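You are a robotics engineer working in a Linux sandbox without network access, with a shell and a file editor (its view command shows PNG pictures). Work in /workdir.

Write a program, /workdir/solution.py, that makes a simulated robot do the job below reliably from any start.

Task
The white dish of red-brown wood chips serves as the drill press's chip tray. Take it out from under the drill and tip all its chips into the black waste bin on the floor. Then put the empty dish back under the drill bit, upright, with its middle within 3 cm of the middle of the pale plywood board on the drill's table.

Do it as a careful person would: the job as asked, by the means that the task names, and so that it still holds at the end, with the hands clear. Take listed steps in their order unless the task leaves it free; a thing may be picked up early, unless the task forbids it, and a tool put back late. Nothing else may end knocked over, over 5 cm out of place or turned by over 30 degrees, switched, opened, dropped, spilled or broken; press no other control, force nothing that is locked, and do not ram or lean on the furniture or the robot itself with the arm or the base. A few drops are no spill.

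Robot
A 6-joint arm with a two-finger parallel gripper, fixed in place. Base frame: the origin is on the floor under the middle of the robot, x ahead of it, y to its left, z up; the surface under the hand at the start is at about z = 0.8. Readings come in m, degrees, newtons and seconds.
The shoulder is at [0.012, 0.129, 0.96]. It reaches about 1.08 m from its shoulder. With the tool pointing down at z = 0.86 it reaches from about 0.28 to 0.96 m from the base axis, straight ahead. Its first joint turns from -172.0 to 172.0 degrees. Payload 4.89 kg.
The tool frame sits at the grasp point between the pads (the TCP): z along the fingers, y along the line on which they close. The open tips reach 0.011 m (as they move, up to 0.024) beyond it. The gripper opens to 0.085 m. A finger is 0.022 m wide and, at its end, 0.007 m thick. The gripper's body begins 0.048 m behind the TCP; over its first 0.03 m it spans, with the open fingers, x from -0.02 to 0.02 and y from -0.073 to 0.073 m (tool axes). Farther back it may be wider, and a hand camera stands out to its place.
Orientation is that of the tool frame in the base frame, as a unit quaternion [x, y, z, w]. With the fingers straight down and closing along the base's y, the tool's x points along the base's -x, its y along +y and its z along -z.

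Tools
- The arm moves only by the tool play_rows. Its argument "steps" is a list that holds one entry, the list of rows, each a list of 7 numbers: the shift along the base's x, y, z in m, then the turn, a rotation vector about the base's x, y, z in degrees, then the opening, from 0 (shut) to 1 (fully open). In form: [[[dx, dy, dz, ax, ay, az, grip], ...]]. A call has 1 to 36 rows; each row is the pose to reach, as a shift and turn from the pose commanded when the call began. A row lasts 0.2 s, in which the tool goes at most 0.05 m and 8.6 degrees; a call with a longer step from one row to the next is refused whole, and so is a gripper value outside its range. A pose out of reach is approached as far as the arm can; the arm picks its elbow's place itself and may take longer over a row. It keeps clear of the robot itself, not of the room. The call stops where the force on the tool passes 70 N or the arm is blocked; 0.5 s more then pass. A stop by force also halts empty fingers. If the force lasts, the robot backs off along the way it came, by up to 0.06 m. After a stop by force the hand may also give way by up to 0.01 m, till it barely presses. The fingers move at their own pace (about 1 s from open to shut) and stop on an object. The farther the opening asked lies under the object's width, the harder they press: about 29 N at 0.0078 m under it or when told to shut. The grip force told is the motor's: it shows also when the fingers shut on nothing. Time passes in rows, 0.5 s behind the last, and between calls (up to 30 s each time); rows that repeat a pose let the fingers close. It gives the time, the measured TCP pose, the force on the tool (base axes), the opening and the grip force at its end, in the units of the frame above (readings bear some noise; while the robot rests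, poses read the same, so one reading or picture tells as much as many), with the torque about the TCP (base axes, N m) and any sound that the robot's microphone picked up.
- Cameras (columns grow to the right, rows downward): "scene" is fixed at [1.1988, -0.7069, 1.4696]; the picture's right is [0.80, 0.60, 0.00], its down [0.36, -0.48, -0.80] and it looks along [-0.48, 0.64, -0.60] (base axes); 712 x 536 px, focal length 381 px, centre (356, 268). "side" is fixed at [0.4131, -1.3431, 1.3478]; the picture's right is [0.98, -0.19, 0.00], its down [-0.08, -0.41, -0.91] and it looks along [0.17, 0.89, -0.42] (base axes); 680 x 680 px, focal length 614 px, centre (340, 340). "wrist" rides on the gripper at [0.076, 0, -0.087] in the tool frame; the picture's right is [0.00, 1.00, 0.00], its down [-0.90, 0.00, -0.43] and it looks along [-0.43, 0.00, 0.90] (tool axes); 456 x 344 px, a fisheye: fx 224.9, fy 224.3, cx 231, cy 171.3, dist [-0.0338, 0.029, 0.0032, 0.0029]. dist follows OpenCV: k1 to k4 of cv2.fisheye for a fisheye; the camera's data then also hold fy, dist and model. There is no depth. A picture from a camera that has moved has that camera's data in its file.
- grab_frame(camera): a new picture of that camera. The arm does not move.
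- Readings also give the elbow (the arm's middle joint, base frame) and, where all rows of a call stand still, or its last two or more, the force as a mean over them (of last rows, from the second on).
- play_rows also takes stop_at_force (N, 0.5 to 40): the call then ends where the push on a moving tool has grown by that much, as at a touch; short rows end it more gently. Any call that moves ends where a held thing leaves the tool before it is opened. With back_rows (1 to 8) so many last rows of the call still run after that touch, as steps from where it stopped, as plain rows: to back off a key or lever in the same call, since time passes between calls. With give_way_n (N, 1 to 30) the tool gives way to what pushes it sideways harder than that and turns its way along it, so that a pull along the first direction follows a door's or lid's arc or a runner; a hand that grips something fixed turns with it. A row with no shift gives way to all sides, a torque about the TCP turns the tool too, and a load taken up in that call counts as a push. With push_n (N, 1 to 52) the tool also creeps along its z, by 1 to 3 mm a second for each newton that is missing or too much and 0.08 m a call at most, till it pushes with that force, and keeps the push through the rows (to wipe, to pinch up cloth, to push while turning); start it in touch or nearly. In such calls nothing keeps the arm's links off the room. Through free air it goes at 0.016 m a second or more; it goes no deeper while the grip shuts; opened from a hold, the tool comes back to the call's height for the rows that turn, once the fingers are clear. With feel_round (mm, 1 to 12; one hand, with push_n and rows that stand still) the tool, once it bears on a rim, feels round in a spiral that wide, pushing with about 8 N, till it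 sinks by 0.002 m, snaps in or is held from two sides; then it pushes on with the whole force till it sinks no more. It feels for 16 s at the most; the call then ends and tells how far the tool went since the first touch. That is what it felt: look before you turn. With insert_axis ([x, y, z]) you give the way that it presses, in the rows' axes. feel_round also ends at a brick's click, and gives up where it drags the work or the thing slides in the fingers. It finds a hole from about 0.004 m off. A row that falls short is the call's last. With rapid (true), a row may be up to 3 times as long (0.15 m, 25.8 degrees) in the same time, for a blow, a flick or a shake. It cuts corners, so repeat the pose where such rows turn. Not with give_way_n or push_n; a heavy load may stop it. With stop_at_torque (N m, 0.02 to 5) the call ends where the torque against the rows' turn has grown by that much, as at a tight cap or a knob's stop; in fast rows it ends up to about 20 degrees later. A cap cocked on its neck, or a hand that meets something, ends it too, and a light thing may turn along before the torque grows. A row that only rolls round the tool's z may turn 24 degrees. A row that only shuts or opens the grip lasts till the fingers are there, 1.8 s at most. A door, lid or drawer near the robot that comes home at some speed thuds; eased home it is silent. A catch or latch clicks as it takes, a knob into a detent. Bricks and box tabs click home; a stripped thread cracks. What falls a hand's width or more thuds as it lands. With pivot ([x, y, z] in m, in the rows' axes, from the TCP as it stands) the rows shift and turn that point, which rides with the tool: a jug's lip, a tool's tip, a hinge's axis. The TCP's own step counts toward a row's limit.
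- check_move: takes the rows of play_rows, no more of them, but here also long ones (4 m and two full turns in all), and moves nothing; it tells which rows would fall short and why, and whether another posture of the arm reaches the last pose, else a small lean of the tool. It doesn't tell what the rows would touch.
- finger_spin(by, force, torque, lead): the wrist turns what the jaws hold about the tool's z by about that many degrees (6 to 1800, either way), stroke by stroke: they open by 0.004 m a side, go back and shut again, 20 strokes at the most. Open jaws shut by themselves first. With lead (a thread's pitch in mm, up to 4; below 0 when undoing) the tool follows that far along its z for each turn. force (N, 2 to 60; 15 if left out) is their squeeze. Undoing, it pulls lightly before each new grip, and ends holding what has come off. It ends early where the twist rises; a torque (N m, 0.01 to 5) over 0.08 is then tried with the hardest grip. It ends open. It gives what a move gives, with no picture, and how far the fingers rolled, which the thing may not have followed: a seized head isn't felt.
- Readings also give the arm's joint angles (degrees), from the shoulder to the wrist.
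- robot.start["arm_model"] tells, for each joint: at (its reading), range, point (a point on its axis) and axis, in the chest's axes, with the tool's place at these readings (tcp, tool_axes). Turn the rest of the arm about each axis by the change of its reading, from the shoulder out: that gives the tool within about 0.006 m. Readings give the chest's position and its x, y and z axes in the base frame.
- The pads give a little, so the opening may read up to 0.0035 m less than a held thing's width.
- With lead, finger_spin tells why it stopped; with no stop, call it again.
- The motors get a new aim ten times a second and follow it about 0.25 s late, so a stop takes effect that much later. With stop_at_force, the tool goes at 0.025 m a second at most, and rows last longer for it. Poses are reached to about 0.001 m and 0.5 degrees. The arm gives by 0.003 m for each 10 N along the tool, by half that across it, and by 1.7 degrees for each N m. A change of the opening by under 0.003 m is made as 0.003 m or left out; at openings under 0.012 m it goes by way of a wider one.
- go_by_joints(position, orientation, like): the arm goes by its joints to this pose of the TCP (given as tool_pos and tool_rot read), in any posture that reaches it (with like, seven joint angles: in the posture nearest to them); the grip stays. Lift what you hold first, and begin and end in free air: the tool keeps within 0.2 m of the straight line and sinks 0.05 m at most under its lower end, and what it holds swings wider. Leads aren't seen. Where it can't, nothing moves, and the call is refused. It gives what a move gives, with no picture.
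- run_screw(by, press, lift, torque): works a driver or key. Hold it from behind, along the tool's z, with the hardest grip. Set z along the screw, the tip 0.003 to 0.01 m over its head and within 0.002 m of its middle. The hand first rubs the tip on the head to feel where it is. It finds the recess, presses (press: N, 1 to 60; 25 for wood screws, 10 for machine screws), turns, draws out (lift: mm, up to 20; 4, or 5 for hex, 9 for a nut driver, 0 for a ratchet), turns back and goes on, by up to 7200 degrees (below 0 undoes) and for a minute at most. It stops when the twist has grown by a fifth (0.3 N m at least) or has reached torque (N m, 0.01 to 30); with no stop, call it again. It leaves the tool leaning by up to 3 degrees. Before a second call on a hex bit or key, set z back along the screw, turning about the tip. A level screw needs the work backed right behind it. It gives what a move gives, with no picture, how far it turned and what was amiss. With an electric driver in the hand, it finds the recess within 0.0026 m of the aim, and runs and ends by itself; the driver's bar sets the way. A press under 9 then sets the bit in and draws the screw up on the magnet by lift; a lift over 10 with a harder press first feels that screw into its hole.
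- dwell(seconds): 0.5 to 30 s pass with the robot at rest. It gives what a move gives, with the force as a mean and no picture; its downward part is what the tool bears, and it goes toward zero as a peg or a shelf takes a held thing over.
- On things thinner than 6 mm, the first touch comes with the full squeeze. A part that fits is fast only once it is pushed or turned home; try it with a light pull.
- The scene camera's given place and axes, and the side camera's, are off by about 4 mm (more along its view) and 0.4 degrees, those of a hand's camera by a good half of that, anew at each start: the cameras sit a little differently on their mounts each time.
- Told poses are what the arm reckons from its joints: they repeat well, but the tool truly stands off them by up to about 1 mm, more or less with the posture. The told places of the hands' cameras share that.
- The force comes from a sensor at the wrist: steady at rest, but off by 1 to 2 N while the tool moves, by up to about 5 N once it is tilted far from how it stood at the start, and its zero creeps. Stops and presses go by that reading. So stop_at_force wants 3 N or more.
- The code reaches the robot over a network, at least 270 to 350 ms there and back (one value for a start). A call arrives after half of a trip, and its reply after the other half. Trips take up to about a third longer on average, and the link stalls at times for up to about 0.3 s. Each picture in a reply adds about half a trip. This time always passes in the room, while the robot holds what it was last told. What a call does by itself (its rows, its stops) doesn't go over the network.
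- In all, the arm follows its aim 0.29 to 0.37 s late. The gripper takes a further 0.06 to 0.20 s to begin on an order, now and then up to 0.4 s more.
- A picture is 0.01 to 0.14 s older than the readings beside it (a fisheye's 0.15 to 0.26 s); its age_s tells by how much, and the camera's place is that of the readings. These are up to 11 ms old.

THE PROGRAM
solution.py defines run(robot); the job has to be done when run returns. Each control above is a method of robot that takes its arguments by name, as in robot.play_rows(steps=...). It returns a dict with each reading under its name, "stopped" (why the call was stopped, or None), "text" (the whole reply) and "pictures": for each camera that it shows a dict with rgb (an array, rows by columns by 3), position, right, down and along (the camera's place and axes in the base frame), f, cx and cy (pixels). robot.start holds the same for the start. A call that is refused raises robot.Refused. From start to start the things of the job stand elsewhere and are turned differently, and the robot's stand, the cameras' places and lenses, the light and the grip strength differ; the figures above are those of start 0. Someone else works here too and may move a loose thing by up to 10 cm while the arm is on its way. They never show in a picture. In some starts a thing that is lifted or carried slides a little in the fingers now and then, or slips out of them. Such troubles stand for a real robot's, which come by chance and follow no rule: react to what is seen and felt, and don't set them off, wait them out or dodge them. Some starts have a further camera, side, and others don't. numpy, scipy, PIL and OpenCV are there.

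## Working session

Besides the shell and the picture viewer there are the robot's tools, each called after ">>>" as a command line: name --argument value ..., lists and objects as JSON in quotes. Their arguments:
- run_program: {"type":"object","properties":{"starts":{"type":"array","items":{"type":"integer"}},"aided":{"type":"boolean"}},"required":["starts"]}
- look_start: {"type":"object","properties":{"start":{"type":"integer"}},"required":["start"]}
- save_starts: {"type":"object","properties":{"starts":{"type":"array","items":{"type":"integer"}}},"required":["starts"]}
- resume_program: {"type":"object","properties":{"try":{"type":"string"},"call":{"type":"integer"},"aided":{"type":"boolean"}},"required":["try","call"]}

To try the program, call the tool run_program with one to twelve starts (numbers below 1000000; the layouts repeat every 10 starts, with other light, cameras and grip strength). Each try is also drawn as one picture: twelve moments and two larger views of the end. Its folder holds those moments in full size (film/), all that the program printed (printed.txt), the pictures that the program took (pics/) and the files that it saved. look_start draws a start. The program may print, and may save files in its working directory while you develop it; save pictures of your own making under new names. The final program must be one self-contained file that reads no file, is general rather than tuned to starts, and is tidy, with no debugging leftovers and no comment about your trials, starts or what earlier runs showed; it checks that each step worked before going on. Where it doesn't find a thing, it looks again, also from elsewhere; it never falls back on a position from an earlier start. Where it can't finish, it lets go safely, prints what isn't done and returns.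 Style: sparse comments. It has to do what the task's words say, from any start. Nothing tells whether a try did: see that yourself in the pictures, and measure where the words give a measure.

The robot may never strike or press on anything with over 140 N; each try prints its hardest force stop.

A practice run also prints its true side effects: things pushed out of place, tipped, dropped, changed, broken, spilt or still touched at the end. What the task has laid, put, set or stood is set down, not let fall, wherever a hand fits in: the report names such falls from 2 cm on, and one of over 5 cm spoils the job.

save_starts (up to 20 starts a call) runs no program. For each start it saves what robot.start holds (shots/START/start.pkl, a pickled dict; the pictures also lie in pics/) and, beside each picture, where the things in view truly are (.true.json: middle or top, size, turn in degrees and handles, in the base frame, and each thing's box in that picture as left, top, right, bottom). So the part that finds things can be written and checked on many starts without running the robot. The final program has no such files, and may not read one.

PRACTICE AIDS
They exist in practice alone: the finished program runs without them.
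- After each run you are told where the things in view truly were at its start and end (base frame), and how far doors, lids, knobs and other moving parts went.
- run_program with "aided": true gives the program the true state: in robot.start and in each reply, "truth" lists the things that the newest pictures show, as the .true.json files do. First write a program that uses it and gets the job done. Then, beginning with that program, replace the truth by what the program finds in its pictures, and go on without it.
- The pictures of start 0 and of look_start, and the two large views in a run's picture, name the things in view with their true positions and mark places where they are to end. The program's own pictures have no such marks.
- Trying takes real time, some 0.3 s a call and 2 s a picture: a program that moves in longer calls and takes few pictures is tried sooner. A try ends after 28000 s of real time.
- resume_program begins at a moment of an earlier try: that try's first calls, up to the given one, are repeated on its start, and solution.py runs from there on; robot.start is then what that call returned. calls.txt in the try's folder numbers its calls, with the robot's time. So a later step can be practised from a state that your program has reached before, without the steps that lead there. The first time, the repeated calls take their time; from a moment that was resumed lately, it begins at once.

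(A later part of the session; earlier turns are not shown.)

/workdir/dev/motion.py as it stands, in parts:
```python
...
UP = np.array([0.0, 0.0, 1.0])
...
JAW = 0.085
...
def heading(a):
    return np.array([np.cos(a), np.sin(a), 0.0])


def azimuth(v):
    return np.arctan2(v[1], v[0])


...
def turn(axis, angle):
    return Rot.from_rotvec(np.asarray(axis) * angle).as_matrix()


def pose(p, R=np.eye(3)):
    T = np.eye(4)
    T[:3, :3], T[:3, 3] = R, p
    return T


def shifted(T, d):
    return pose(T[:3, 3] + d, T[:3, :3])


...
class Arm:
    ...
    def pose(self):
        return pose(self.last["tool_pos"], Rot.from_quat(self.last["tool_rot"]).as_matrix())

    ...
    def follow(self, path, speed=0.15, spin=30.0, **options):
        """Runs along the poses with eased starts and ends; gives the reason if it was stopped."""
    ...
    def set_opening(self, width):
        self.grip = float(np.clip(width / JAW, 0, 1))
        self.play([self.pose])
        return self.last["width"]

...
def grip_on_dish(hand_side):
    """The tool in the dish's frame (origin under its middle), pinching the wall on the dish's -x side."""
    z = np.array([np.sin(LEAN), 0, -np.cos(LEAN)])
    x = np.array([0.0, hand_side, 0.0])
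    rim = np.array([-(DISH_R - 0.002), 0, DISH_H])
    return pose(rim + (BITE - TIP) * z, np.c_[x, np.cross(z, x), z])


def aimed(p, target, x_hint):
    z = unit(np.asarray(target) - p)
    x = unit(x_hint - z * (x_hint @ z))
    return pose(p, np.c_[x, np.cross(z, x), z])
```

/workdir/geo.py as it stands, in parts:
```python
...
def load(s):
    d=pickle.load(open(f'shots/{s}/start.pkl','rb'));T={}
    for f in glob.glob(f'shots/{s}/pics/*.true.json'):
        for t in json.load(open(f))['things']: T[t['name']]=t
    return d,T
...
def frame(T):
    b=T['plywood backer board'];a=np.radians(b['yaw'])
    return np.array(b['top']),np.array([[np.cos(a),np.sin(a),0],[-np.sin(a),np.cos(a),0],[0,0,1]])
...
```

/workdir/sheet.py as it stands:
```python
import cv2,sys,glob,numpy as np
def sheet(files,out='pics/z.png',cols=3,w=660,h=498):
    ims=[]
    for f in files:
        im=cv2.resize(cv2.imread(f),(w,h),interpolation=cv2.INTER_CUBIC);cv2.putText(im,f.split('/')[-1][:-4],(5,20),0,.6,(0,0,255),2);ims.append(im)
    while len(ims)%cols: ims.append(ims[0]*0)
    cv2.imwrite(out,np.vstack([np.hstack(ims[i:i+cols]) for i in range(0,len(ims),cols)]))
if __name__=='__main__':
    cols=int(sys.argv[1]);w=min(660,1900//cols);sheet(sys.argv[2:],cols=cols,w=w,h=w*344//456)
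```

```bash
cd /workdir; python3 sheet.py 4 $(ls runs/004_start4/pics/*wrist.png | grep -v 000_ | tail -12)
cat > dev/explore4.py <<'E'

def truth(reply, name):
    for t in reply.get("truth", []):
        if t["name"] == name:
            return t

def show(tag, arm):
    r = arm.last
    d = truth(r, "oil dish")
    T = arm.pose
    rel = None if d is None else ((np.array(d["centre"]) - T[:3, 3]) @ T[:3, :3] * 1000).round(1).tolist()
    print(tag, r["tool_pos"], r["contact_force"], "w", r["width"], r["grasp_force"], "rel", rel, d and (d["tilt"], d["foot_top_z"]), bool(r["stopped"]))

def run(robot):
    global LEAN, BITE
    arm = Arm(robot)
    b = truth(robot.start, "plywood backer board")
    o = np.array(b["top"]); yaw = np.radians(b["yaw"])
    u, v = heading(yaw), heading(yaw + np.pi / 2)
    T = aimed(o - 0.2 * v + 0.16 * UP, o - 0.03 * v, u)
    arm.follow([shifted(T, -0.05 * v + 0.03 * UP), T])
    r = robot.grab_frame(camera="wrist")
    arm.grip = 0.02 / JAW
    for lean, bite in [(25, 0.026), (25, 0.029), (30, 0.026), (30, 0.029), (30, 0.032), (35, 0.029), (35, 0.032), (20, 0.026), (25, 0.04)]:
        LEAN, BITE = np.radians(lean), bite
        dish = np.array(truth(r, "oil dish")["centre"]); dish[2] = o[2]
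        Tg = pose(dish, turn(UP, azimuth(v))) @ grip_on_dish(-1)
        print(lean, bite, Tg[:3, 3].round(4))
        arm.follow([shifted(Tg, -0.045 * Tg[:3, 2])], 0.08)
        arm.follow([Tg], 0.04, stop_at_force=4); show("  in", arm)
        arm.set_opening(0); show("  shut", arm)
        H = arm.pose
        arm.follow([shifted(H, 0.009 * UP)], 0.03); show("  lift", arm)
        arm.follow([shifted(H, -0.004 * UP)], 0.01, stop_at_force=4)
        arm.set_opening(0.02)
        arm.follow([shifted(Tg, -0.045 * Tg[:3, 2])], 0.08)
        r = arm.last
E
cat dev/motion.py dev/plan.py dev/explore4.py > solution.py
```

```text
(no output)
```

View /workdir/pics/z.png

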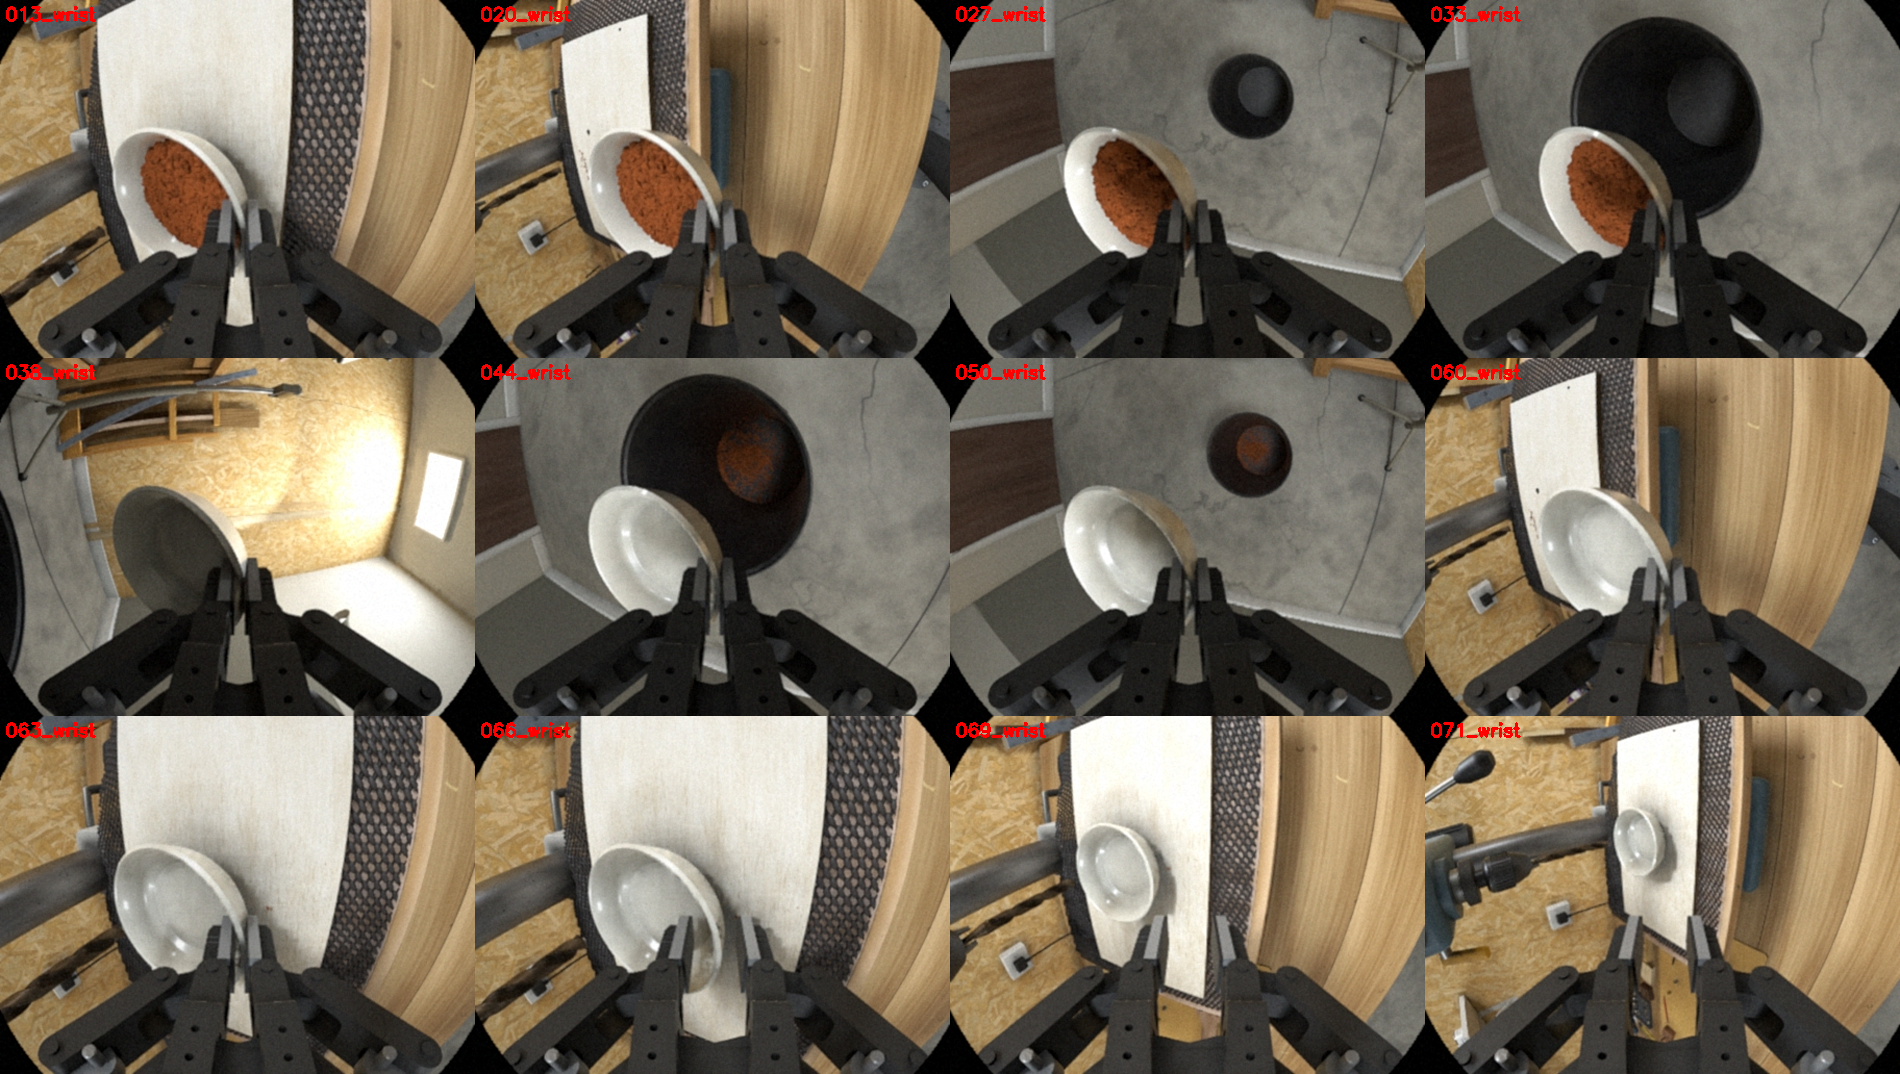

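>>> run_program --starts '[4]' --aided true

```text
start 4: the program ran to its end; ended at 130 s after 65 calls; force stops 0; side effects: none; picture: runs/005_start4/film.png
truly, at the start (base frame, m): oil dish middle [0.614, 0.442, 0.999], turned 133.0 degrees; waste bin middle [0.621, -0.387, 0.175], turned 123.0 degrees; plywood backer board top [0.619, 0.478, 0.982], turned -45.0 degrees; drill press switch middle [0.572, 0.441, 1.332], turned to -25.0 degrees (shut -25.0, open 25.0); drill chuck middle [0.636, 0.495, 1.181], turned to 0.0 degrees (shut 0.0, open 360.0); drill quill middle [0.636, 0.495, 1.289], slid to 0.0 (shut 0.0, open 0.06); feed handle middle [0.747, 0.456, 1.327], turned to 0.0 degrees (shut 0.0, open 170.0); support roller middle [0.893, 0.208, 0.962], turned to -0.0 degrees (shut 0.0, open 360.0); plywood board middle [0.62, 0.477, 0.978], turned -45.0 degrees; quill lock lever middle [0.575, 0.541, 1.28], turned to 70.0 degrees (shut 0.0, open 70.0)
truly, at the end (base frame, m): oil dish middle [0.624, 0.449, 0.999], turned 133.0 degrees; waste bin middle [0.621, -0.387, 0.175], turned 123.0 degrees; plywood backer board top [0.626, 0.483, 0.982], turned -45.0 degrees; plywood board middle [0.627, 0.482, 0.978], turned -45.0 degrees; grip mat middle [0.637, 0.474, 0.972], its own corners [[0.397, 0.525, 0.972], [0.681, 0.242, 0.972], [0.837, 0.38, 0.972], [0.608, 0.736, 0.972]], 100% lying open; drill press table middle [0.637, 0.487, 0.954], slid to 0.0 (shut 0.0, open 0.04); drill chuck middle [0.636, 0.495, 1.181], turned to 0.0 degrees (shut 0.0, open 360.0); drill quill middle [0.636, 0.495, 1.289], slid to 0.0 (shut 0.0, open 0.06); quill lock lever middle [0.575, 0.541, 1.28], turned to 70.0 degrees (shut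 0.0, open 70.0); drill press switch middle [0.572, 0.441, 1.332], turned to -25.0 degrees (shut -25.0, open 25.0); feed handle middle [0.747, 0.456, 1.327], turned to 0.0 degrees (shut 0.0, open 170.0); table crank middle [0.868, 0.553, 0.898], turned to 0.2 degrees (shut 0.0, open 1800.0); support roller middle [0.893, 0.208, 0.962], turned to -0.0 degrees (shut 0.0, open 360.0); long hex key middle [0.432, 0.806, 0.814], turned 33.0 degrees
truly, parts that move: drill press switch turns from -25 (shut) to 25 (open) degrees: -25 at the start, -25 to -25 on the way, -25 at the end; drill chuck turns from 0 (shut) to 360 (open) degrees: 0 at the start, 0 to 0 on the way, 0 at the end; drill quill slides from 0 (shut) to 60 (open) mm: 0 at the start, 0 to 0 on the way, 0 at the end; feed handle turns from 0 (shut) to 170 (open) degrees: 0 at the start, 0 to 0 on the way, 0 at the end; support roller turns from 0 (shut) to 360 (open) degrees: -0 at the start, -0 to -0 on the way, -0 at the end; quill lock lever turns from 0 (shut) to 70 (open) degrees: 70 at the start, 70 to 70 on the way, 70 at the end; drill press table slides from 0 (shut) to 40 (open) mm: 0 at the start, 0 to 0 on the way, 0 at the end; table crank turns from 0 (shut) to 1800 (open) degrees: 0 at the start, 0 to 0.2 on the way, 0.2 at the end
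138] [-0.8, 1.5, -0.6] w 0.02 0.0 rel [0.8, -32.9, 36.2] (0, [0.982, 1.016]) False
  shut [0.5817, 0.4095, 1.0133] [-1.1, 1.1, -1.1] w 0.0052 22.0 rel [-0.5, -35.8, 33.8] (4, [0.981, 1.022]) False
  lift [0.5819, 0.4098, 1.0226] [-0.9, 1.0, -2.7] w 0.0052 21.4 rel [0.3, -36.0, 34.3] (4, [0.991, 1.032]) False
30 0.029 [0.5828 0.4108 1.0117]
  in [0.5832, 0.4105, 1.0112] [-1.1, 1.2, -0.8] w 0.02 0.1 rel [-0.6, -33.3, 33.3] (0, [0.982, 1.016]) False
  shut [0.5832, 0.4105, 1.011] [-1.3, 1.2, -0.9] w 0.0052 21.4 rel [-0.7, -35.6, 32.1] (4, [0.981, 1.021]) False
  lift [0.5832, 0.4105, 1.0208] [-0.7, 1.3, -2.5] w 0.0052 21.2 rel [-0.6, -35.8, 31.9] (4, [0.991, 1.031]) False
30 0.032 [0.5859 0.4119 1.0091]
  in [0.5845, 0.4112, 1.0108] [-1.4, 0.5, 2.1] w 0.0196 0.1 rel [-0.4, -36.5, 34.8] (0, [0.982, 1.017]) True
  shut [0.5846, 0.4113, 1.0099] [-1.3, 0.9, -0.1] w 0.006 22.1 rel [0.4, -36.0, 31.1] (4, [0.981, 1.021]) False
  lift [0.5845, 0.4116, 1.0181] [-0.4, 1.3, -2.4] w 0.006 21.4 rel [-0.0, -35.2, 30.8] (4, [0.989, 1.03]) False
35 0.029 [0.5861 0.4131 1.0119]
  in [0.586, 0.4129, 1.0122] [-0.7, 1.4, -1.2] w 0.02 0.1 rel [0.2, -29.3, 37.0] (0, [0.982, 1.016]) False
  shut [0.5859, 0.4131, 1.0119] [-0.5, 1.2, -1.3] w 0.0052 21.2 rel [0.4, -35.2, 33.5] (9, [0.981, 1.029]) False
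  lift [0.5862, 0.4131, 1.0208] [-1.2, 1.4, -2.8] w 0.0052 21.4 rel [-0.5, -35.7, 33.7] (9, [0.99, 1.038]) False
35 0.032 [0.5903 0.4173 1.0094]
  in [0.5908, 0.4171, 1.0099] [-1.1, 1.6, -1.2] w 0.02 0.1 rel [-0.6, -29.2, 33.7] (0, [0.982, 1.016]) False
  shut [0.5906, 0.4173, 1.0095] [-0.9, 1.3, -1.5] w 0.006 21.7 rel [0.4, -35.8, 30.4] (9, [0.981, 1.029]) False
  lift [0.5908, 0.4174, 1.0188] [-1.3, 1.2, -3.3] w 0.006 21.6 rel [0.4, -36.0, 29.7] (8, [0.991, 1.039]) False
20 0.026 [0.5915 0.4175 1.0141]
  in [0.5912, 0.417, 1.014] [-0.2, 0.9, -0.6] w 0.02 0.1 rel [-0.2, -39.8, 30.6] (0, [0.982, 1.016]) False
  shut [0.5922, 0.4176, 1.0164] [0.1, 0.9, 3.0] w 0.0056 21.4 rel [-0.6, -36.5, 31.5] (2, [0.981, 1.019]) False
  lift [0.5907, 0.4169, 1.0225] [-0.6, 1.2, -2.2] w 0.0052 21.0 rel [0.1, -36.4, 33.0] (5, [0.983, 1.025]) False
25 0.04 [0.5948 0.4198 1.0015]
  in [0.5922, 0.4182, 1.0109] [-1.1, 1.0, 2.1] w 0.0196 0.1 rel [-0.0, -37.0, 30.4] (0, [0.982, 1.017]) True
  shut [0.5923, 0.4181, 1.0092] [-0.9, 1.1, 0.1] w 0.006 22.4 rel [0.5, -35.8, 28.0] (0, [0.982, 1.016]) False
  lift [0.5929, 0.4172, 1.0186] [-0.5, 1.2, -2.0] w 0.006 21.7 rel [0.3, -36.3, 28.9] (0, [0.991, 1.025]) False
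```

```bash
cd /workdir; head -9 runs/005_start4/printed.txt; python3 -c "
import cv2,numpy as np
ims=[]
for f in ['runs/004_start4/pics/066_wrist.png','runs/004_start4/pics/069_wrist.png','runs/004_start4/pics/060_wrist.png']:
    im=cv2.imread(f)[90:280,80:260]
    ims.append(cv2.resize(im,None,fx=3.6,fy=3.6,interpolation=cv2.INTER_CUBIC))
cv2.imwrite('pics/z.png',np.hstack(ims))
"
```

```text
25 0.026 [0.5807 0.4087 1.0142]
  in [0.5814, 0.4092, 1.0139] [-0.6, 1.3, -0.6] w 0.0204 0.1 rel [-0.3, -35.7, 33.0] (0, [0.982, 1.016]) False
  shut [0.5813, 0.4091, 1.0141] [-0.4, 1.0, -1.0] w 0.0056 21.6 rel [0.4, -36.4, 33.5] (0, [0.982, 1.016]) False
  lift [0.5812, 0.4092, 1.0229] [0.0, 0.7, -2.4] w 0.0056 21.9 rel [-0.2, -35.9, 33.0] (0, [0.991, 1.025]) False
25 0.029 [0.5826 0.4096 1.0115]
  in [0.5828, 0.41, 1.0104] [-0.4, 1.1, -0.4] w 0.02 0.0 rel [0.5, -36.2, 29.7] (0, [0.982, 1.016]) False
  shut [0.5829, 0.4101, 1.0103] [-0.4, 1.1, -0.8] w 0.006 21.9 rel [0.5, -36.2, 29.4] (0, [0.982, 1.016]) False
  lift [0.5829, 0.41, 1.0196] [-0.5, 0.8, -2.4] w 0.006 21.8 rel [0.4, -36.1, 29.7] (0, [0.991, 1.025]) False
30 0.026 [0.5818 0.4088 1.0143]
```

View /workdir/pics/z.png

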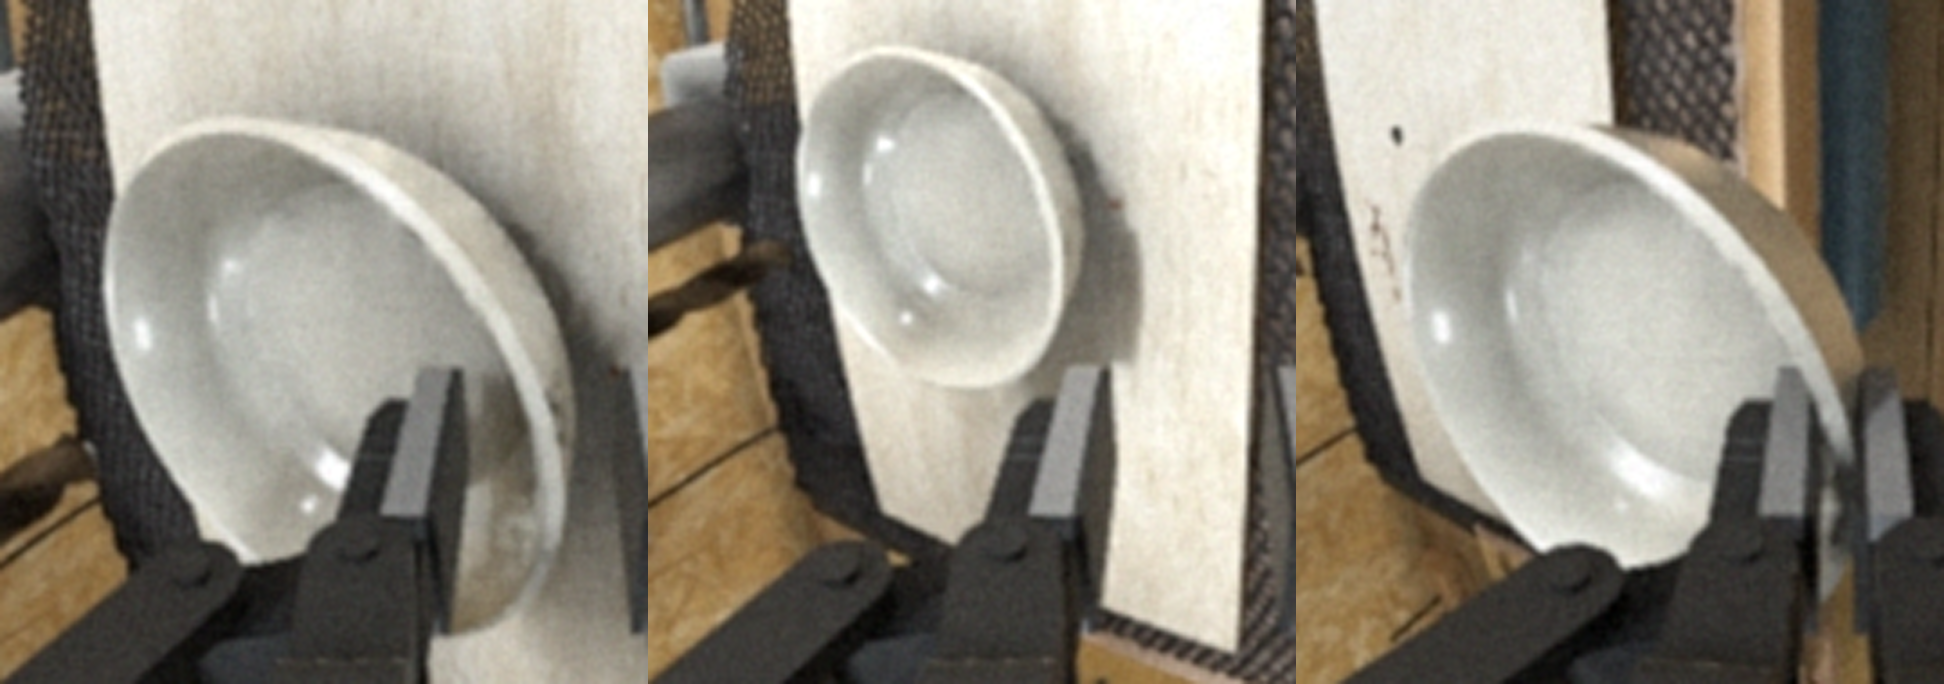

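```bash
mkdir -p /workdir/src; cd /workdir; cat > src/a_base.py <<'E'
"""Empties the drill press's chip dish into the waste bin and puts it back under the bit."""
import itertools

import cv2
import numpy as np
from scipy.spatial.transform import Rotation

UP = np.array([0.0, 0.0, 1.0])

DISH_R, DISH_H, DISH_WALL = 0.0495, 0.034, 0.003
BOARD_L, BOARD_W = 0.30, 0.16
BIN_R, BIN_H = 0.153, 0.351
BENCH_BELOW_BOARD = 0.182

JAW, FINGERTIP = 0.085, 0.024
STRADDLE = 0.021
LEAN = np.radians(25)
BITE = 0.028
LIFT = 0.010
FULL_TIP = np.radians(138)

# Boxes round the fixed parts, from the board's middle: along it, toward the column, up.
FIXTURES = np.array([
    [-2.00, 0.26, -0.43, 0.50, -1.00, -BENCH_BELOW_BOARD],  # bench
    [-0.22, 0.25, -0.14, 0.25, -0.18, 0.00],  # drill table
    [0.35, 0.42, -0.11, 0.11, -1.00, 0.01],  # roller stand
    [-0.04, 0.04, 0.14, 0.23, 0.00, 0.30],  # column
    [-0.005, 0.005, 0.019, 0.029, 0.057, 0.17],  # bit
    [-0.025, 0.025, 0.00, 0.05, 0.165, 0.27],  # chuck
    [-0.07, 0.07, -0.045, 0.40, 0.26, 0.45],  # head
    [-0.03, 0.02, -0.08, 0.00, 0.30, 0.38],  # switch
    [-0.09, 0.09, -0.09, 0.40, 0.42, 0.56],  # belt cover
    [0.07, 0.17, -0.02, 0.30, 0.18, 0.52],  # feed handle
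    [-0.10, -0.06, 0.00, 0.05, 0.26, 0.35],  # quill lock
    [-2.00, 2.00, 0.45, 0.60, -1.00, 1.50],  # wall
])
# Balls round the hand and its camera, in the tool frame: x, y, z, radius.
HAND_BALLS = np.array([
    [0, 0.014, -0.015, 0.015], [0, -0.014, -0.015, 0.015], [0, 0.03, -0.045, 0.018], [0, -0.03, -0.045, 0.018],
    [0, 0.046, -0.07, 0.02], [0, -0.046, -0.07, 0.02], [0, 0, -0.1, 0.042], [0, 0, -0.14, 0.042],
    [0, 0, -0.19, 0.042], [0.08, 0, -0.095, 0.03],
])
LINK_R = 0.055


class Trouble(Exception):
    """The job can't go on."""


class Slid(Exception):
    """The dish needs a fresh grip."""


class Lost(Exception):
    """The dish has left the fingers."""


# ---------------------------------------------------------------- poses

def heading(angle):
    return np.stack([np.cos(angle), np.sin(angle), np.zeros_like(angle)], -1)


def azimuth(v):
    return np.arctan2(v[..., 1], v[..., 0])


def wrap(angle):
    return (angle + np.pi) % (2 * np.pi) - np.pi


def turn(axis, angle):
    return Rotation.from_rotvec(np.asarray(axis) * np.asarray(angle)[..., None]).as_matrix()


def pose(p, R=np.eye(3)):
    p = np.asarray(p)
    T = np.zeros(np.broadcast_shapes(p.shape[:-1], R.shape[:-2]) + (4, 4))
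    T[..., :3, :3], T[..., :3, 3], T[..., 3, 3] = R, p, 1
    return T


def place(T):
    return T[..., :3, 3]


def shifted(T, by):
    return pose(place(T) + by, T[..., :3, :3])


def apply(T, points):
    return points @ np.swapaxes(T[..., :3, :3], -1, -2) + place(T)[..., None, :]


def rotation_between(A, B):
    return Rotation.from_matrix(B[..., :3, :3] @ np.swapaxes(A[..., :3, :3], -1, -2)).as_rotvec()


def blend(A, B, s):
    s = np.asarray(s)
    return pose(place(A) + s[..., None] * (place(B) - place(A)), turn(rotation_between(A, B), s) @ A[..., :3, :3])


def step_lengths(path):
    return np.linalg.norm(np.diff(place(path), axis=0), axis=1)


def leaning(p, facing, lean):
    """The hand at p, its fingers leaning toward facing and closing that way, its camera on the right."""
    z = np.sin(lean) * heading(facing) - np.cos(lean) * UP
    x = heading(facing - np.pi / 2)
    return pose(p, np.c_[x, np.cross(z, x), z])


def pinch(dish_at, facing):
    """The hand on the near wall of a dish that stands at dish_at."""
    rim = leaning(dish_at - (DISH_R - DISH_WALL / 2) * heading(facing) + DISH_H * UP, facing, LEAN)
    return shifted(rim, (BITE - FINGERTIP) * rim[:3, 2])


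def backed(T, distance):
    return shifted(T, -distance * T[:3, 2])


# The dish in the tool frame. Its own frame has the origin under its middle and x away from the fingers.
IDEAL_HOLD = np.linalg.inv(pinch(np.zeros(3), 0.0))
E
cat > src/c_plan.py <<'E'


# ---------------------------------------------------------------- planning

class Planner:
    def __init__(self, start):
        model = start["arm_model"]
        points = np.array(model["point"]) + start["chest position"]
        tcp = np.array(model["tcp"]) + start["chest position"]
        left = heading(np.radians(model["at"][0] + 90))
        self.origin = points[0]
        self.side = (points - self.origin) @ left
        flat = points - np.outer(self.side, left)
        self.upper, self.fore = np.linalg.norm(flat[3] - flat[1]), np.linalg.norm(flat[4] - flat[3])
        link = -np.array(model["axis"][5])
        self.neck = (tcp - points[5]) @ link
        self.hand = np.linalg.norm(tcp - points[5] - self.neck * link)
        self.limits = np.radians(np.delete(model["range"], 2, axis=0))
        self.board = self.bin = None

    def posture(self, path):
        """Joint angles, the places of elbow and wrist joints, and the reach to spare, for each pose."""
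        x, z = path[:, :3, 0], path[:, :3, 2]
        wrist = place(path) - self.hand * z
        w = wrist - self.origin
        q1 = azimuth(w) - np.arcsin(np.clip(self.side[5] / np.hypot(w[:, 0], w[:, 1]), -1, 1))
        out, left = heading(q1), heading(q1 + np.pi / 2)
        q5 = np.arccos(np.clip((z * left).sum(1), -1, 1))
        neck = np.unwrap(np.pi / 2 + np.arctan2(-(z * out).sum(1), -z[:, 2]))
        link = np.sin(neck)[:, None] * out + np.cos(neck)[:, None] * UP
        knuckle = wrist - self.neck * link
        ahead, above = ((knuckle - self.origin) * out).sum(1), knuckle[:, 2] - self.origin[2]
        span = np.hypot(ahead, above)
        q3 = np.arccos(np.clip((span**2 - self.upper**2 - self.fore**2) / (2 * self.upper * self.fore), -1, 1))
        q2 = np.arctan2(ahead, above) - np.arctan2(self.fore * np.sin(q3), self.upper + self.fore * np.cos(q3))
        q4 = q2 + q3 - neck + np.pi / 2
        q6 = np.unwrap(np.arctan2(-(x * np.cross(z, link)).sum(1), -(x * link).sum(1)))
        elbow = self.origin + self.upper * (np.sin(q2)[:, None] * out + np.cos(q2)[:, None] * UP) + self.side[3] * left
        joints = np.stack([elbow, knuckle + (self.side[4] - self.side[5]) * left, knuckle, wrist], 1)
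        return np.c_[q1, q2, q3, q4, q5, q6], joints, self.upper + self.fore - span

    def room(self, path, hold=None):
        """For each pose, the clearance of arm, hand and held dish; -1 where the arm can't take the pose."""
        q, joints, spare = self.posture(path)
        hand, hand_r = apply(path, HAND_BALLS[:, :3]), HAND_BALLS[:, 3]
        if hold is not None:
            ring = 0.03 * heading(np.arange(6) * np.pi / 3) + DISH_H / 2 * UP
            hand, hand_r = np.concatenate([hand, apply(path @ hold, ring)], 1), np.r_[hand_r, [0.023] * 6]
        forearm = joints[:, :1] + np.linspace(0, 1, 7)[:, None] * (joints[:, 1:2] - joints[:, :1])
        balls, radii = np.concatenate([hand, forearm, joints[:, 2:]], 1), np.r_[hand_r, [LINK_R] * 9]
        gap = np.ones(balls.shape[:2])
        if self.board is not None:
            local = apply(np.linalg.inv(self.board), balls)[..., None, :]
            outside = np.maximum(np.maximum(FIXTURES[:, 0::2] - local, local - FIXTURES[:, 1::2]), 0)
            gap = np.linalg.norm(outside, axis=-1).min(-1)
        if self.bin is not None:
            beside = np.maximum(np.linalg.norm(balls[..., :2] - self.bin[:2], axis=-1) - BIN_R, 0)
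            gap = np.minimum(gap, np.hypot(beside, np.maximum(balls[..., 2] - BIN_H, 0)))
        to_forearm = np.linalg.norm(hand[:, :, None] - forearm[:, None], axis=-1).min(2) - hand_r - LINK_R
        able = ((q > self.limits[:, 0] + 0.1) & (q < self.limits[:, 1] - 0.1)).all(1)
        able &= (np.sin(q[:, 4]) > 0.35) & (spare > 0.012) & (to_forearm.min(1) > 0.01)
        return np.where(able, (gap - radii).min(1), -1.0)

    def polar(self, T):
        v = place(T) - self.origin
        return np.array([np.hypot(v[0], v[1]), azimuth(v), v[2]])

    def routes(self, A, B):
        """Ways from A to B that arc round the arm's base, with and without a via point, turning either way."""
        a, b = self.polar(A), self.polar(B)
        least = wrap(azimuth(B[:3, 0]) - azimuth(A[:3, 0]))
        vias = [(a + b) / 2]
        for share, inward, rise in itertools.product((0.02, 0.25, 0.5, 0.75, 0.98), (0, 0.1, 0.2), (0, 0.07)):
            via = a + share * (b - a)
            vias.append([via[0] - inward, via[1], max(a[2], b[2]) + rise])
        for via in vias:
            r, angle, z = np.r_[np.linspace(a, via, 13), np.linspace(via, b, 13)[1:]].T
            points = self.origin + r[:, None] * heading(angle) + z[:, None] * UP
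            run = np.r_[0, np.cumsum(np.linalg.norm(np.diff(points, axis=0), axis=1) + 1e-5)]
            share = run / run[-1]
            for yaw in (least, least - np.copysign(2 * np.pi, least)):
                tilt = blend(A, pose(place(A), turn(UP, -yaw) @ B[:3, :3]), share)[:, :3, :3]
                yield run[-1] + 0.03 * abs(yaw), pose(points, turn(UP, share * yaw) @ tilt)

    def route(self, A, B, hold=None, then=None):
        """The shortest clear way from A to B, after which the poses in then can still be run; or None."""
        margin = min(0.04, self.room(np.stack([A, B]), hold).min() - 0.003)
        if margin < 0:
            return None
        for _, way in sorted(self.routes(A, B), key=lambda option: option[0]):
            room = self.room(way if then is None else np.r_[way, then], hold)
            if room[:len(way)].min() > margin and room.min() > 0:
                return way
        return None

    def tipping(self, hold, height, short, toward, twist):
        """Tool poses that tip the dish over its far lip, from level to FULL_TIP, with the lip over the bin."""
        angles = np.linspace(0, FULL_TIP, 24)
        outward = azimuth(self.bin - self.origin)
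        yaws = outward + toward + twist * (1 - angles / FULL_TIP)
        R = turn(UP, yaws) @ turn([0, 1, 0], angles)
        still_calm = np.clip(1 - angles / np.radians(40), 0, 1)
        lips = self.bin + (BIN_H + height) * UP - 0.02 * heading(yaws)
        lips -= (short + 0.05 * still_calm)[:, None] * heading(outward)
        return pose(lips - R @ [DISH_R, 0, DISH_H], R) @ np.linalg.inv(hold)

    def pours(self, start, hold):
        """(Way to the bin, tipping poses), the lowest and best centred first."""
        options = itertools.product(np.arange(0.15, 0.5, 0.04), (0, 0.025, 0.05, 0.07),
                                    np.radians(np.arange(100, 290, 20)), np.radians([0, 40, -40, 80, -80]))
        for option in sorted(options, key=lambda o: o[0] + 4 * o[1] + 0.03 * abs(o[3])):
            tip = self.tipping(hold, *option)
            if self.room(tip, hold).min() > 0.05:
                way = self.route(start, tip[0], hold, then=tip)
                if way is not None:
                    self.option = option
                    yield way, tip
E
cat src/a_base.py src/c_plan.py > lib.py; cat > t_plan.py <<'E'
from lib import *
from geo import load
import time
for s in range(10):
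    d,T=load(s);k=Planner(d)
    b=T['plywood backer board'];B=pose(b['top'],turn(UP,np.radians(b['yaw'])))
    k.board=B;k.bin=np.array(T['waste bin']['centre'])*[1,1,0]
    f=azimuth(B[:3,1])
    A=pinch(apply(B,np.array([[0,-0.15,0.05]]))[0],f)
    t=time.time();r=next(k.pours(A,IDEAL_HOLD),None)
    if r is None: print(s,None,k.room(A[None],IDEAL_HOLD),np.degrees(k.posture(A[None])[0]));continue
    o=k.option
    print(s,np.round(o[:2],3),np.degrees(o[2:]).round(),'len',step_lengths(r[0]).sum().round(2),step_lengths(r[1]).sum().round(2),round(time.time()-t,1),np.degrees(k.posture(np.r_[r[0],r[1]])[0][[0,25,-1]]).round().astype(int).tolist(), k.room(pinch(place(B),f)[None]).round(3),k.room(r[0],IDEAL_HOLD).min().round(3))
E
python3 t_plan.py
```

```text
0 [0.35  0.025] [260.   0.] len 0.67 0.24 1.1 [[20, -5, 116, 134, 80, -113], [-11, 54, 82, 128, 114, 18], [-50, 96, 22, -20, 32, -133]] [0.023] 0.04
1 [0.27 0.  ] [160.  80.] len 0.97 0.27 0.5 [[73, -7, 118, 135, 83, -105], [23, 86, 24, 95, 111, 36], [15, 106, 46, 265, 105, 84]] [0.023] 0.044
2 [0.43 0.05] [260.   0.] len 0.59 0.24 2.2 [[19, 9, 101, 133, 79, -114], [-7, 48, 79, 119, 114, 18], [-46, 89, 23, -26, 32, -134]] [0.023] 0.044
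3 [0.35 0.05] [260.   0.] len 0.74 0.24 1.8 [[19, 9, 101, 133, 80, -113], [-20, 54, 82, 128, 114, 18], [-60, 95, 22, -20, 32, -133]] [0.023] 0.044
4 [0.27 0.  ] [260.   0.] len 0.83 0.24 0.2 [[20, -6, 116, 134, 80, -113], [-28, 60, 85, 138, 114, 18], [-69, 102, 20, -14, 33, -131]] [0.023] 0.044
5 [0.43 0.  ] [260.   0.] len 0.58 0.24 1.0 [[24, 9, 102, 134, 81, -109], [-2, 47, 81, 120, 114, 18], [-41, 86, 30, -22, 32, -133]] [0.023] 0.044
6 [0.19 0.  ] [260.   0.] len 0.92 0.24 0.1 [[22, 2, 110, 135, 81, -111], [-23, 67, 90, 148, 114, 19], [-67, 106, 25, -2, 34, -128]] [0.023] 0.042
7 [0.47 0.  ] [280. -40.] len 0.52 0.23 1.2 [[17, 3, 108, 133, 79, -116], [-7, 40, 85, 110, 110, 37], [-44, 76, 43, -4, 47, -113]] [0.023] 0.044
8 [0.39 0.07] [260.   0.] len 0.82 0.24 1.8 [[52, 7, 105, 136, 93, -84], [-3, 51, 81, 124, 114, 18], [-42, 92, 23, -23, 32, -133]] [0.023] 0.044
9 [0.35 0.05] [200.  80.] len 0.81 0.29 1.6 [[15, 11, 99, 132, 78, -118], [-24, 66, 57, 126, 115, -5], [-51, 100, 39, 259, 53, 108]] [0.023] 0.044
```

```bash
cd /workdir; cat > t_plan2.py <<'E'
from lib import *
from geo import load
np.set_printoptions(linewidth=200,suppress=True)
for s in [2,7,5]:
    d,T=load(s);k=Planner(d)
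    b=T['plywood backer board'];B=pose(b['top'],turn(UP,np.radians(b['yaw'])))
    k.board=B;k.bin=np.array(T['waste bin']['centre'])*[1,1,0]
    for tw,tt in [(180,40),(180,80),(160,100),(220,40),(140,120)]:
        tip=k.tipping(IDEAL_HOLD,0.2,0,np.radians(tw),np.radians(tt))
        q,j,sp=k.posture(tip)
        print(s,tw,tt,'spare',(sp[::3]*1000).round(),'q4',np.degrees(q[[0,-1],3]).round(),'q5',np.degrees([q[:,4].min(),q[:,4].max()]).round(),'q2',np.degrees(q[:,1].max()).round(),'room',k.room(tip,IDEAL_HOLD)[[0,3,6,9,12,15,18,21,23]].round(2))
E
python3 t_plan2.py
```

```text
2 180 40 spare [  5.  51. 101. 163. 208. 217. 186. 125.] q4 [ 88. 275.] q5 [ 61. 106.] q2 112.0 room [-1.    0.17  0.17  0.14  0.13  0.13  0.13 -1.   -1.  ]
2 180 80 spare [114. 110. 121. 162. 202. 209. 178. 123.] q4 [130. 275.] q5 [ 47. 114.] q2 112.0 room [ 0.03  0.1   0.14  0.15  0.16  0.16  0.14 -1.   -1.  ]
2 160 100 spare [114. 104. 117. 162. 206. 217. 188. 121.] q4 [130. 270.] q5 [ 58. 114.] q2 114.0 room [ 0.03  0.11  0.15  0.15  0.14  0.13  0.1   0.05 -1.  ]
2 220 40 spare [114. 121. 130. 158. 186. 195. 133.  24.] q4 [130. 269.] q5 [ 13. 114.] q2 127.0 room [ 0.03  0.09  0.13  0.16  0.18  0.18 -1.   -1.   -1.  ]
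2 140 120 spare [114.  99. 113. 163. 209. 219. 180.  85.] q4 [130. 254.] q5 [ 67. 130.] q2 127.0 room [ 0.03  0.11  0.15  0.14  0.13  0.09  0.04 -0.03 -1.  ]
7 180 40 spare [156. 204. 254. 315. 355. 352. 305. 233.] q4 [122. 301.] q5 [ 54. 106.] q2 109.0 room [ 0.04  0.04  0.03  0.03  0.04  0.02 -1.   -1.   -1.  ]
7 180 80 spare [258. 260. 275. 315. 352. 350. 298. 231.] q4 [150. 301.] q5 [ 40. 114.] q2 109.0 room [-0.06 -0.03  0.01  0.04  0.04  0.03 -1.   -1.   -1.  ]
7 160 100 spare [258. 255. 270. 315. 355. 352. 307. 229.] q4 [150. 295.] q5 [ 54. 114.] q2 109.0 room [-0.06 -0.03  0.01  0.04  0.04  0.02 -1.   -1.   -1.  ]
7 220 40 spare [258. 271. 284. 312. 339. 349. 312. 140.] q4 [150. 324.] q5 [  4. 114.] q2 103.0 room [-0.06 -0.03  0.    0.03  0.05  0.07 -1.   -1.   -1.  ]
7 140 120 spare [258. 250. 266. 315. 355. 352. 298. 195.] q4 [150. 290.] q5 [ 64. 131.] q2 109.0 room [-0.06 -0.02  0.01  0.03  0.05  0.02 -1.   -1.   -1.  ]
5 180 40 spare [ 66. 112. 162. 224. 268. 273. 236. 171.] q4 [107. 286.] q5 [ 59. 106.] q2 109.0 room [ 0.1   0.14  0.13  0.11  0.1   0.11  0.1  -1.   -1.  ]
5 180 80 spare [173. 170. 183. 223. 263. 266. 228. 169.] q4 [138. 286.] q5 [ 44. 114.] q2 109.0 room [-0.01  0.06  0.11  0.12  0.13  0.12  0.1  -1.   -1.  ]
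5 160 100 spare [173. 165. 178. 224. 266. 272. 238. 166.] q4 [138. 281.] q5 [ 57. 114.] q2 110.0 room [-0.01  0.07  0.11  0.11  0.12  0.12  0.09 -1.   -1.  ]
5 220 40 spare [173. 181. 192. 220. 248. 257. 196.  70.] q4 [138. 296.] q5 [ 10. 114.] q2 112.0 room [-0.01  0.05  0.1   0.13  0.15  0.15 -1.   -1.   -1.  ]
5 140 120 spare [173. 160. 174. 224. 268. 274. 229. 131.] q4 [138. 274.] q5 [ 66. 130.] q2 114.0 room [-0.01  0.07  0.12  0.11  0.1   0.08  0.03 -1.   -1.  ]
```

```bash
cd /workdir; cat > t_plan3.py <<'E'
import lib
from lib import *
from geo import load
import sys
src=open('lib.py').read().replace('np.sin(q[:, 4]) > 0.35','np.sin(q[:, 4]) > 0.26').replace('[:, 0] + 0.1','[:, 0] + 0.06').replace('[:, 1] - 0.1)','[:, 1] - 0.06)').replace('np.radians(138)','np.radians(133)')
exec(src)
def tipping(k,hold,height,short,toward,twist,side):
    angles=np.linspace(0,FULL_TIP,20)
    outward=azimuth(k.bin-k.origin)
    yaws=outward+toward+twist*(1-angles/FULL_TIP)
    R=turn(UP,yaws)@turn([0,1,0],angles)@turn(UP,-side)
    calm=np.clip(1-angles/np.radians(40),0,1)
    lips=k.bin+(BIN_H+height)*UP-0.015*heading(yaws)-(short+0.03*calm)[:,None]*heading(outward)
    return pose(lips-R@(DISH_R*heading(side)+DISH_H*UP),R)@np.linalg.inv(hold)
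for s in range(10):
    d,T=load(s);k=Planner(d)
    b=T['plywood backer board'];B=pose(b['top'],turn(UP,np.radians(b['yaw'])))
    k.board=B;k.bin=np.array(T['waste bin']['centre'])*[1,1,0]
    for short in (0,0.03):
      for h in np.arange(0.15,0.5,0.03):
        ok=[]
        for tw in range(100,300,10):
            for tt in (-80,-40,0,40,80):
                tip=tipping(k,IDEAL_HOLD,h,short,np.radians(tw),np.radians(tt),0.)
                if k.room(tip,IDEAL_HOLD).min()>0.035: ok.append((tw,tt))
        if ok: print(s,round(np.hypot(*(k.bin-k.origin)[:2]),2),short,round(h,2),ok[:8]);break
E
python3 t_plan3.py
```

```text
0 0.73 0 0.33 [(250, 40)]
0 0.73 0.03 0.27 [(260, -40), (260, 0)]
1 0.82 0 0.24 [(160, -80), (170, -80), (170, 80), (180, -80), (180, 80), (190, -80), (190, 80), (200, 80)]
1 0.82 0.03 0.21 [(160, -80), (160, -40), (160, 80), (170, -80), (170, 80)]
2 0.77 0 0.48 [(250, 40), (250, 80)]
2 0.77 0.03 0.33 [(250, 80)]
3 0.76 0 0.21 [(150, -80), (150, -40), (150, 80)]
3 0.76 0.03 0.27 [(250, 40), (250, 80)]
4 0.68 0 0.18 [(250, 40), (250, 80)]
4 0.68 0.03 0.15 [(240, 80), (250, 0), (250, 40), (250, 80), (260, -40), (260, 0), (260, 80)]
5 0.71 0 0.3 [(260, -40), (260, 0)]
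5 0.71 0.03 0.21 [(260, -40)]
6 0.64 0 0.15 [(240, 80), (250, 0), (250, 80), (260, -40), (260, 0), (260, 80)]
6 0.64 0.03 0.15 [(240, 80), (250, 0), (250, 80), (260, -40), (260, 0), (260, 40), (260, 80), (270, -80)]
7 0.62 0 0.24 [(260, -40), (270, -80), (280, -80)]
7 0.62 0.03 0.36 [(260, -80), (270, -80), (280, -80), (290, -80)]
8 0.78 0 0.21 [(160, -80), (160, -40), (160, 80)]
8 0.78 0.03 0.21 [(150, -80), (150, -40), (150, 80)]
9 0.94 0.03 0.3 [(160, -80), (200, 80)]
```

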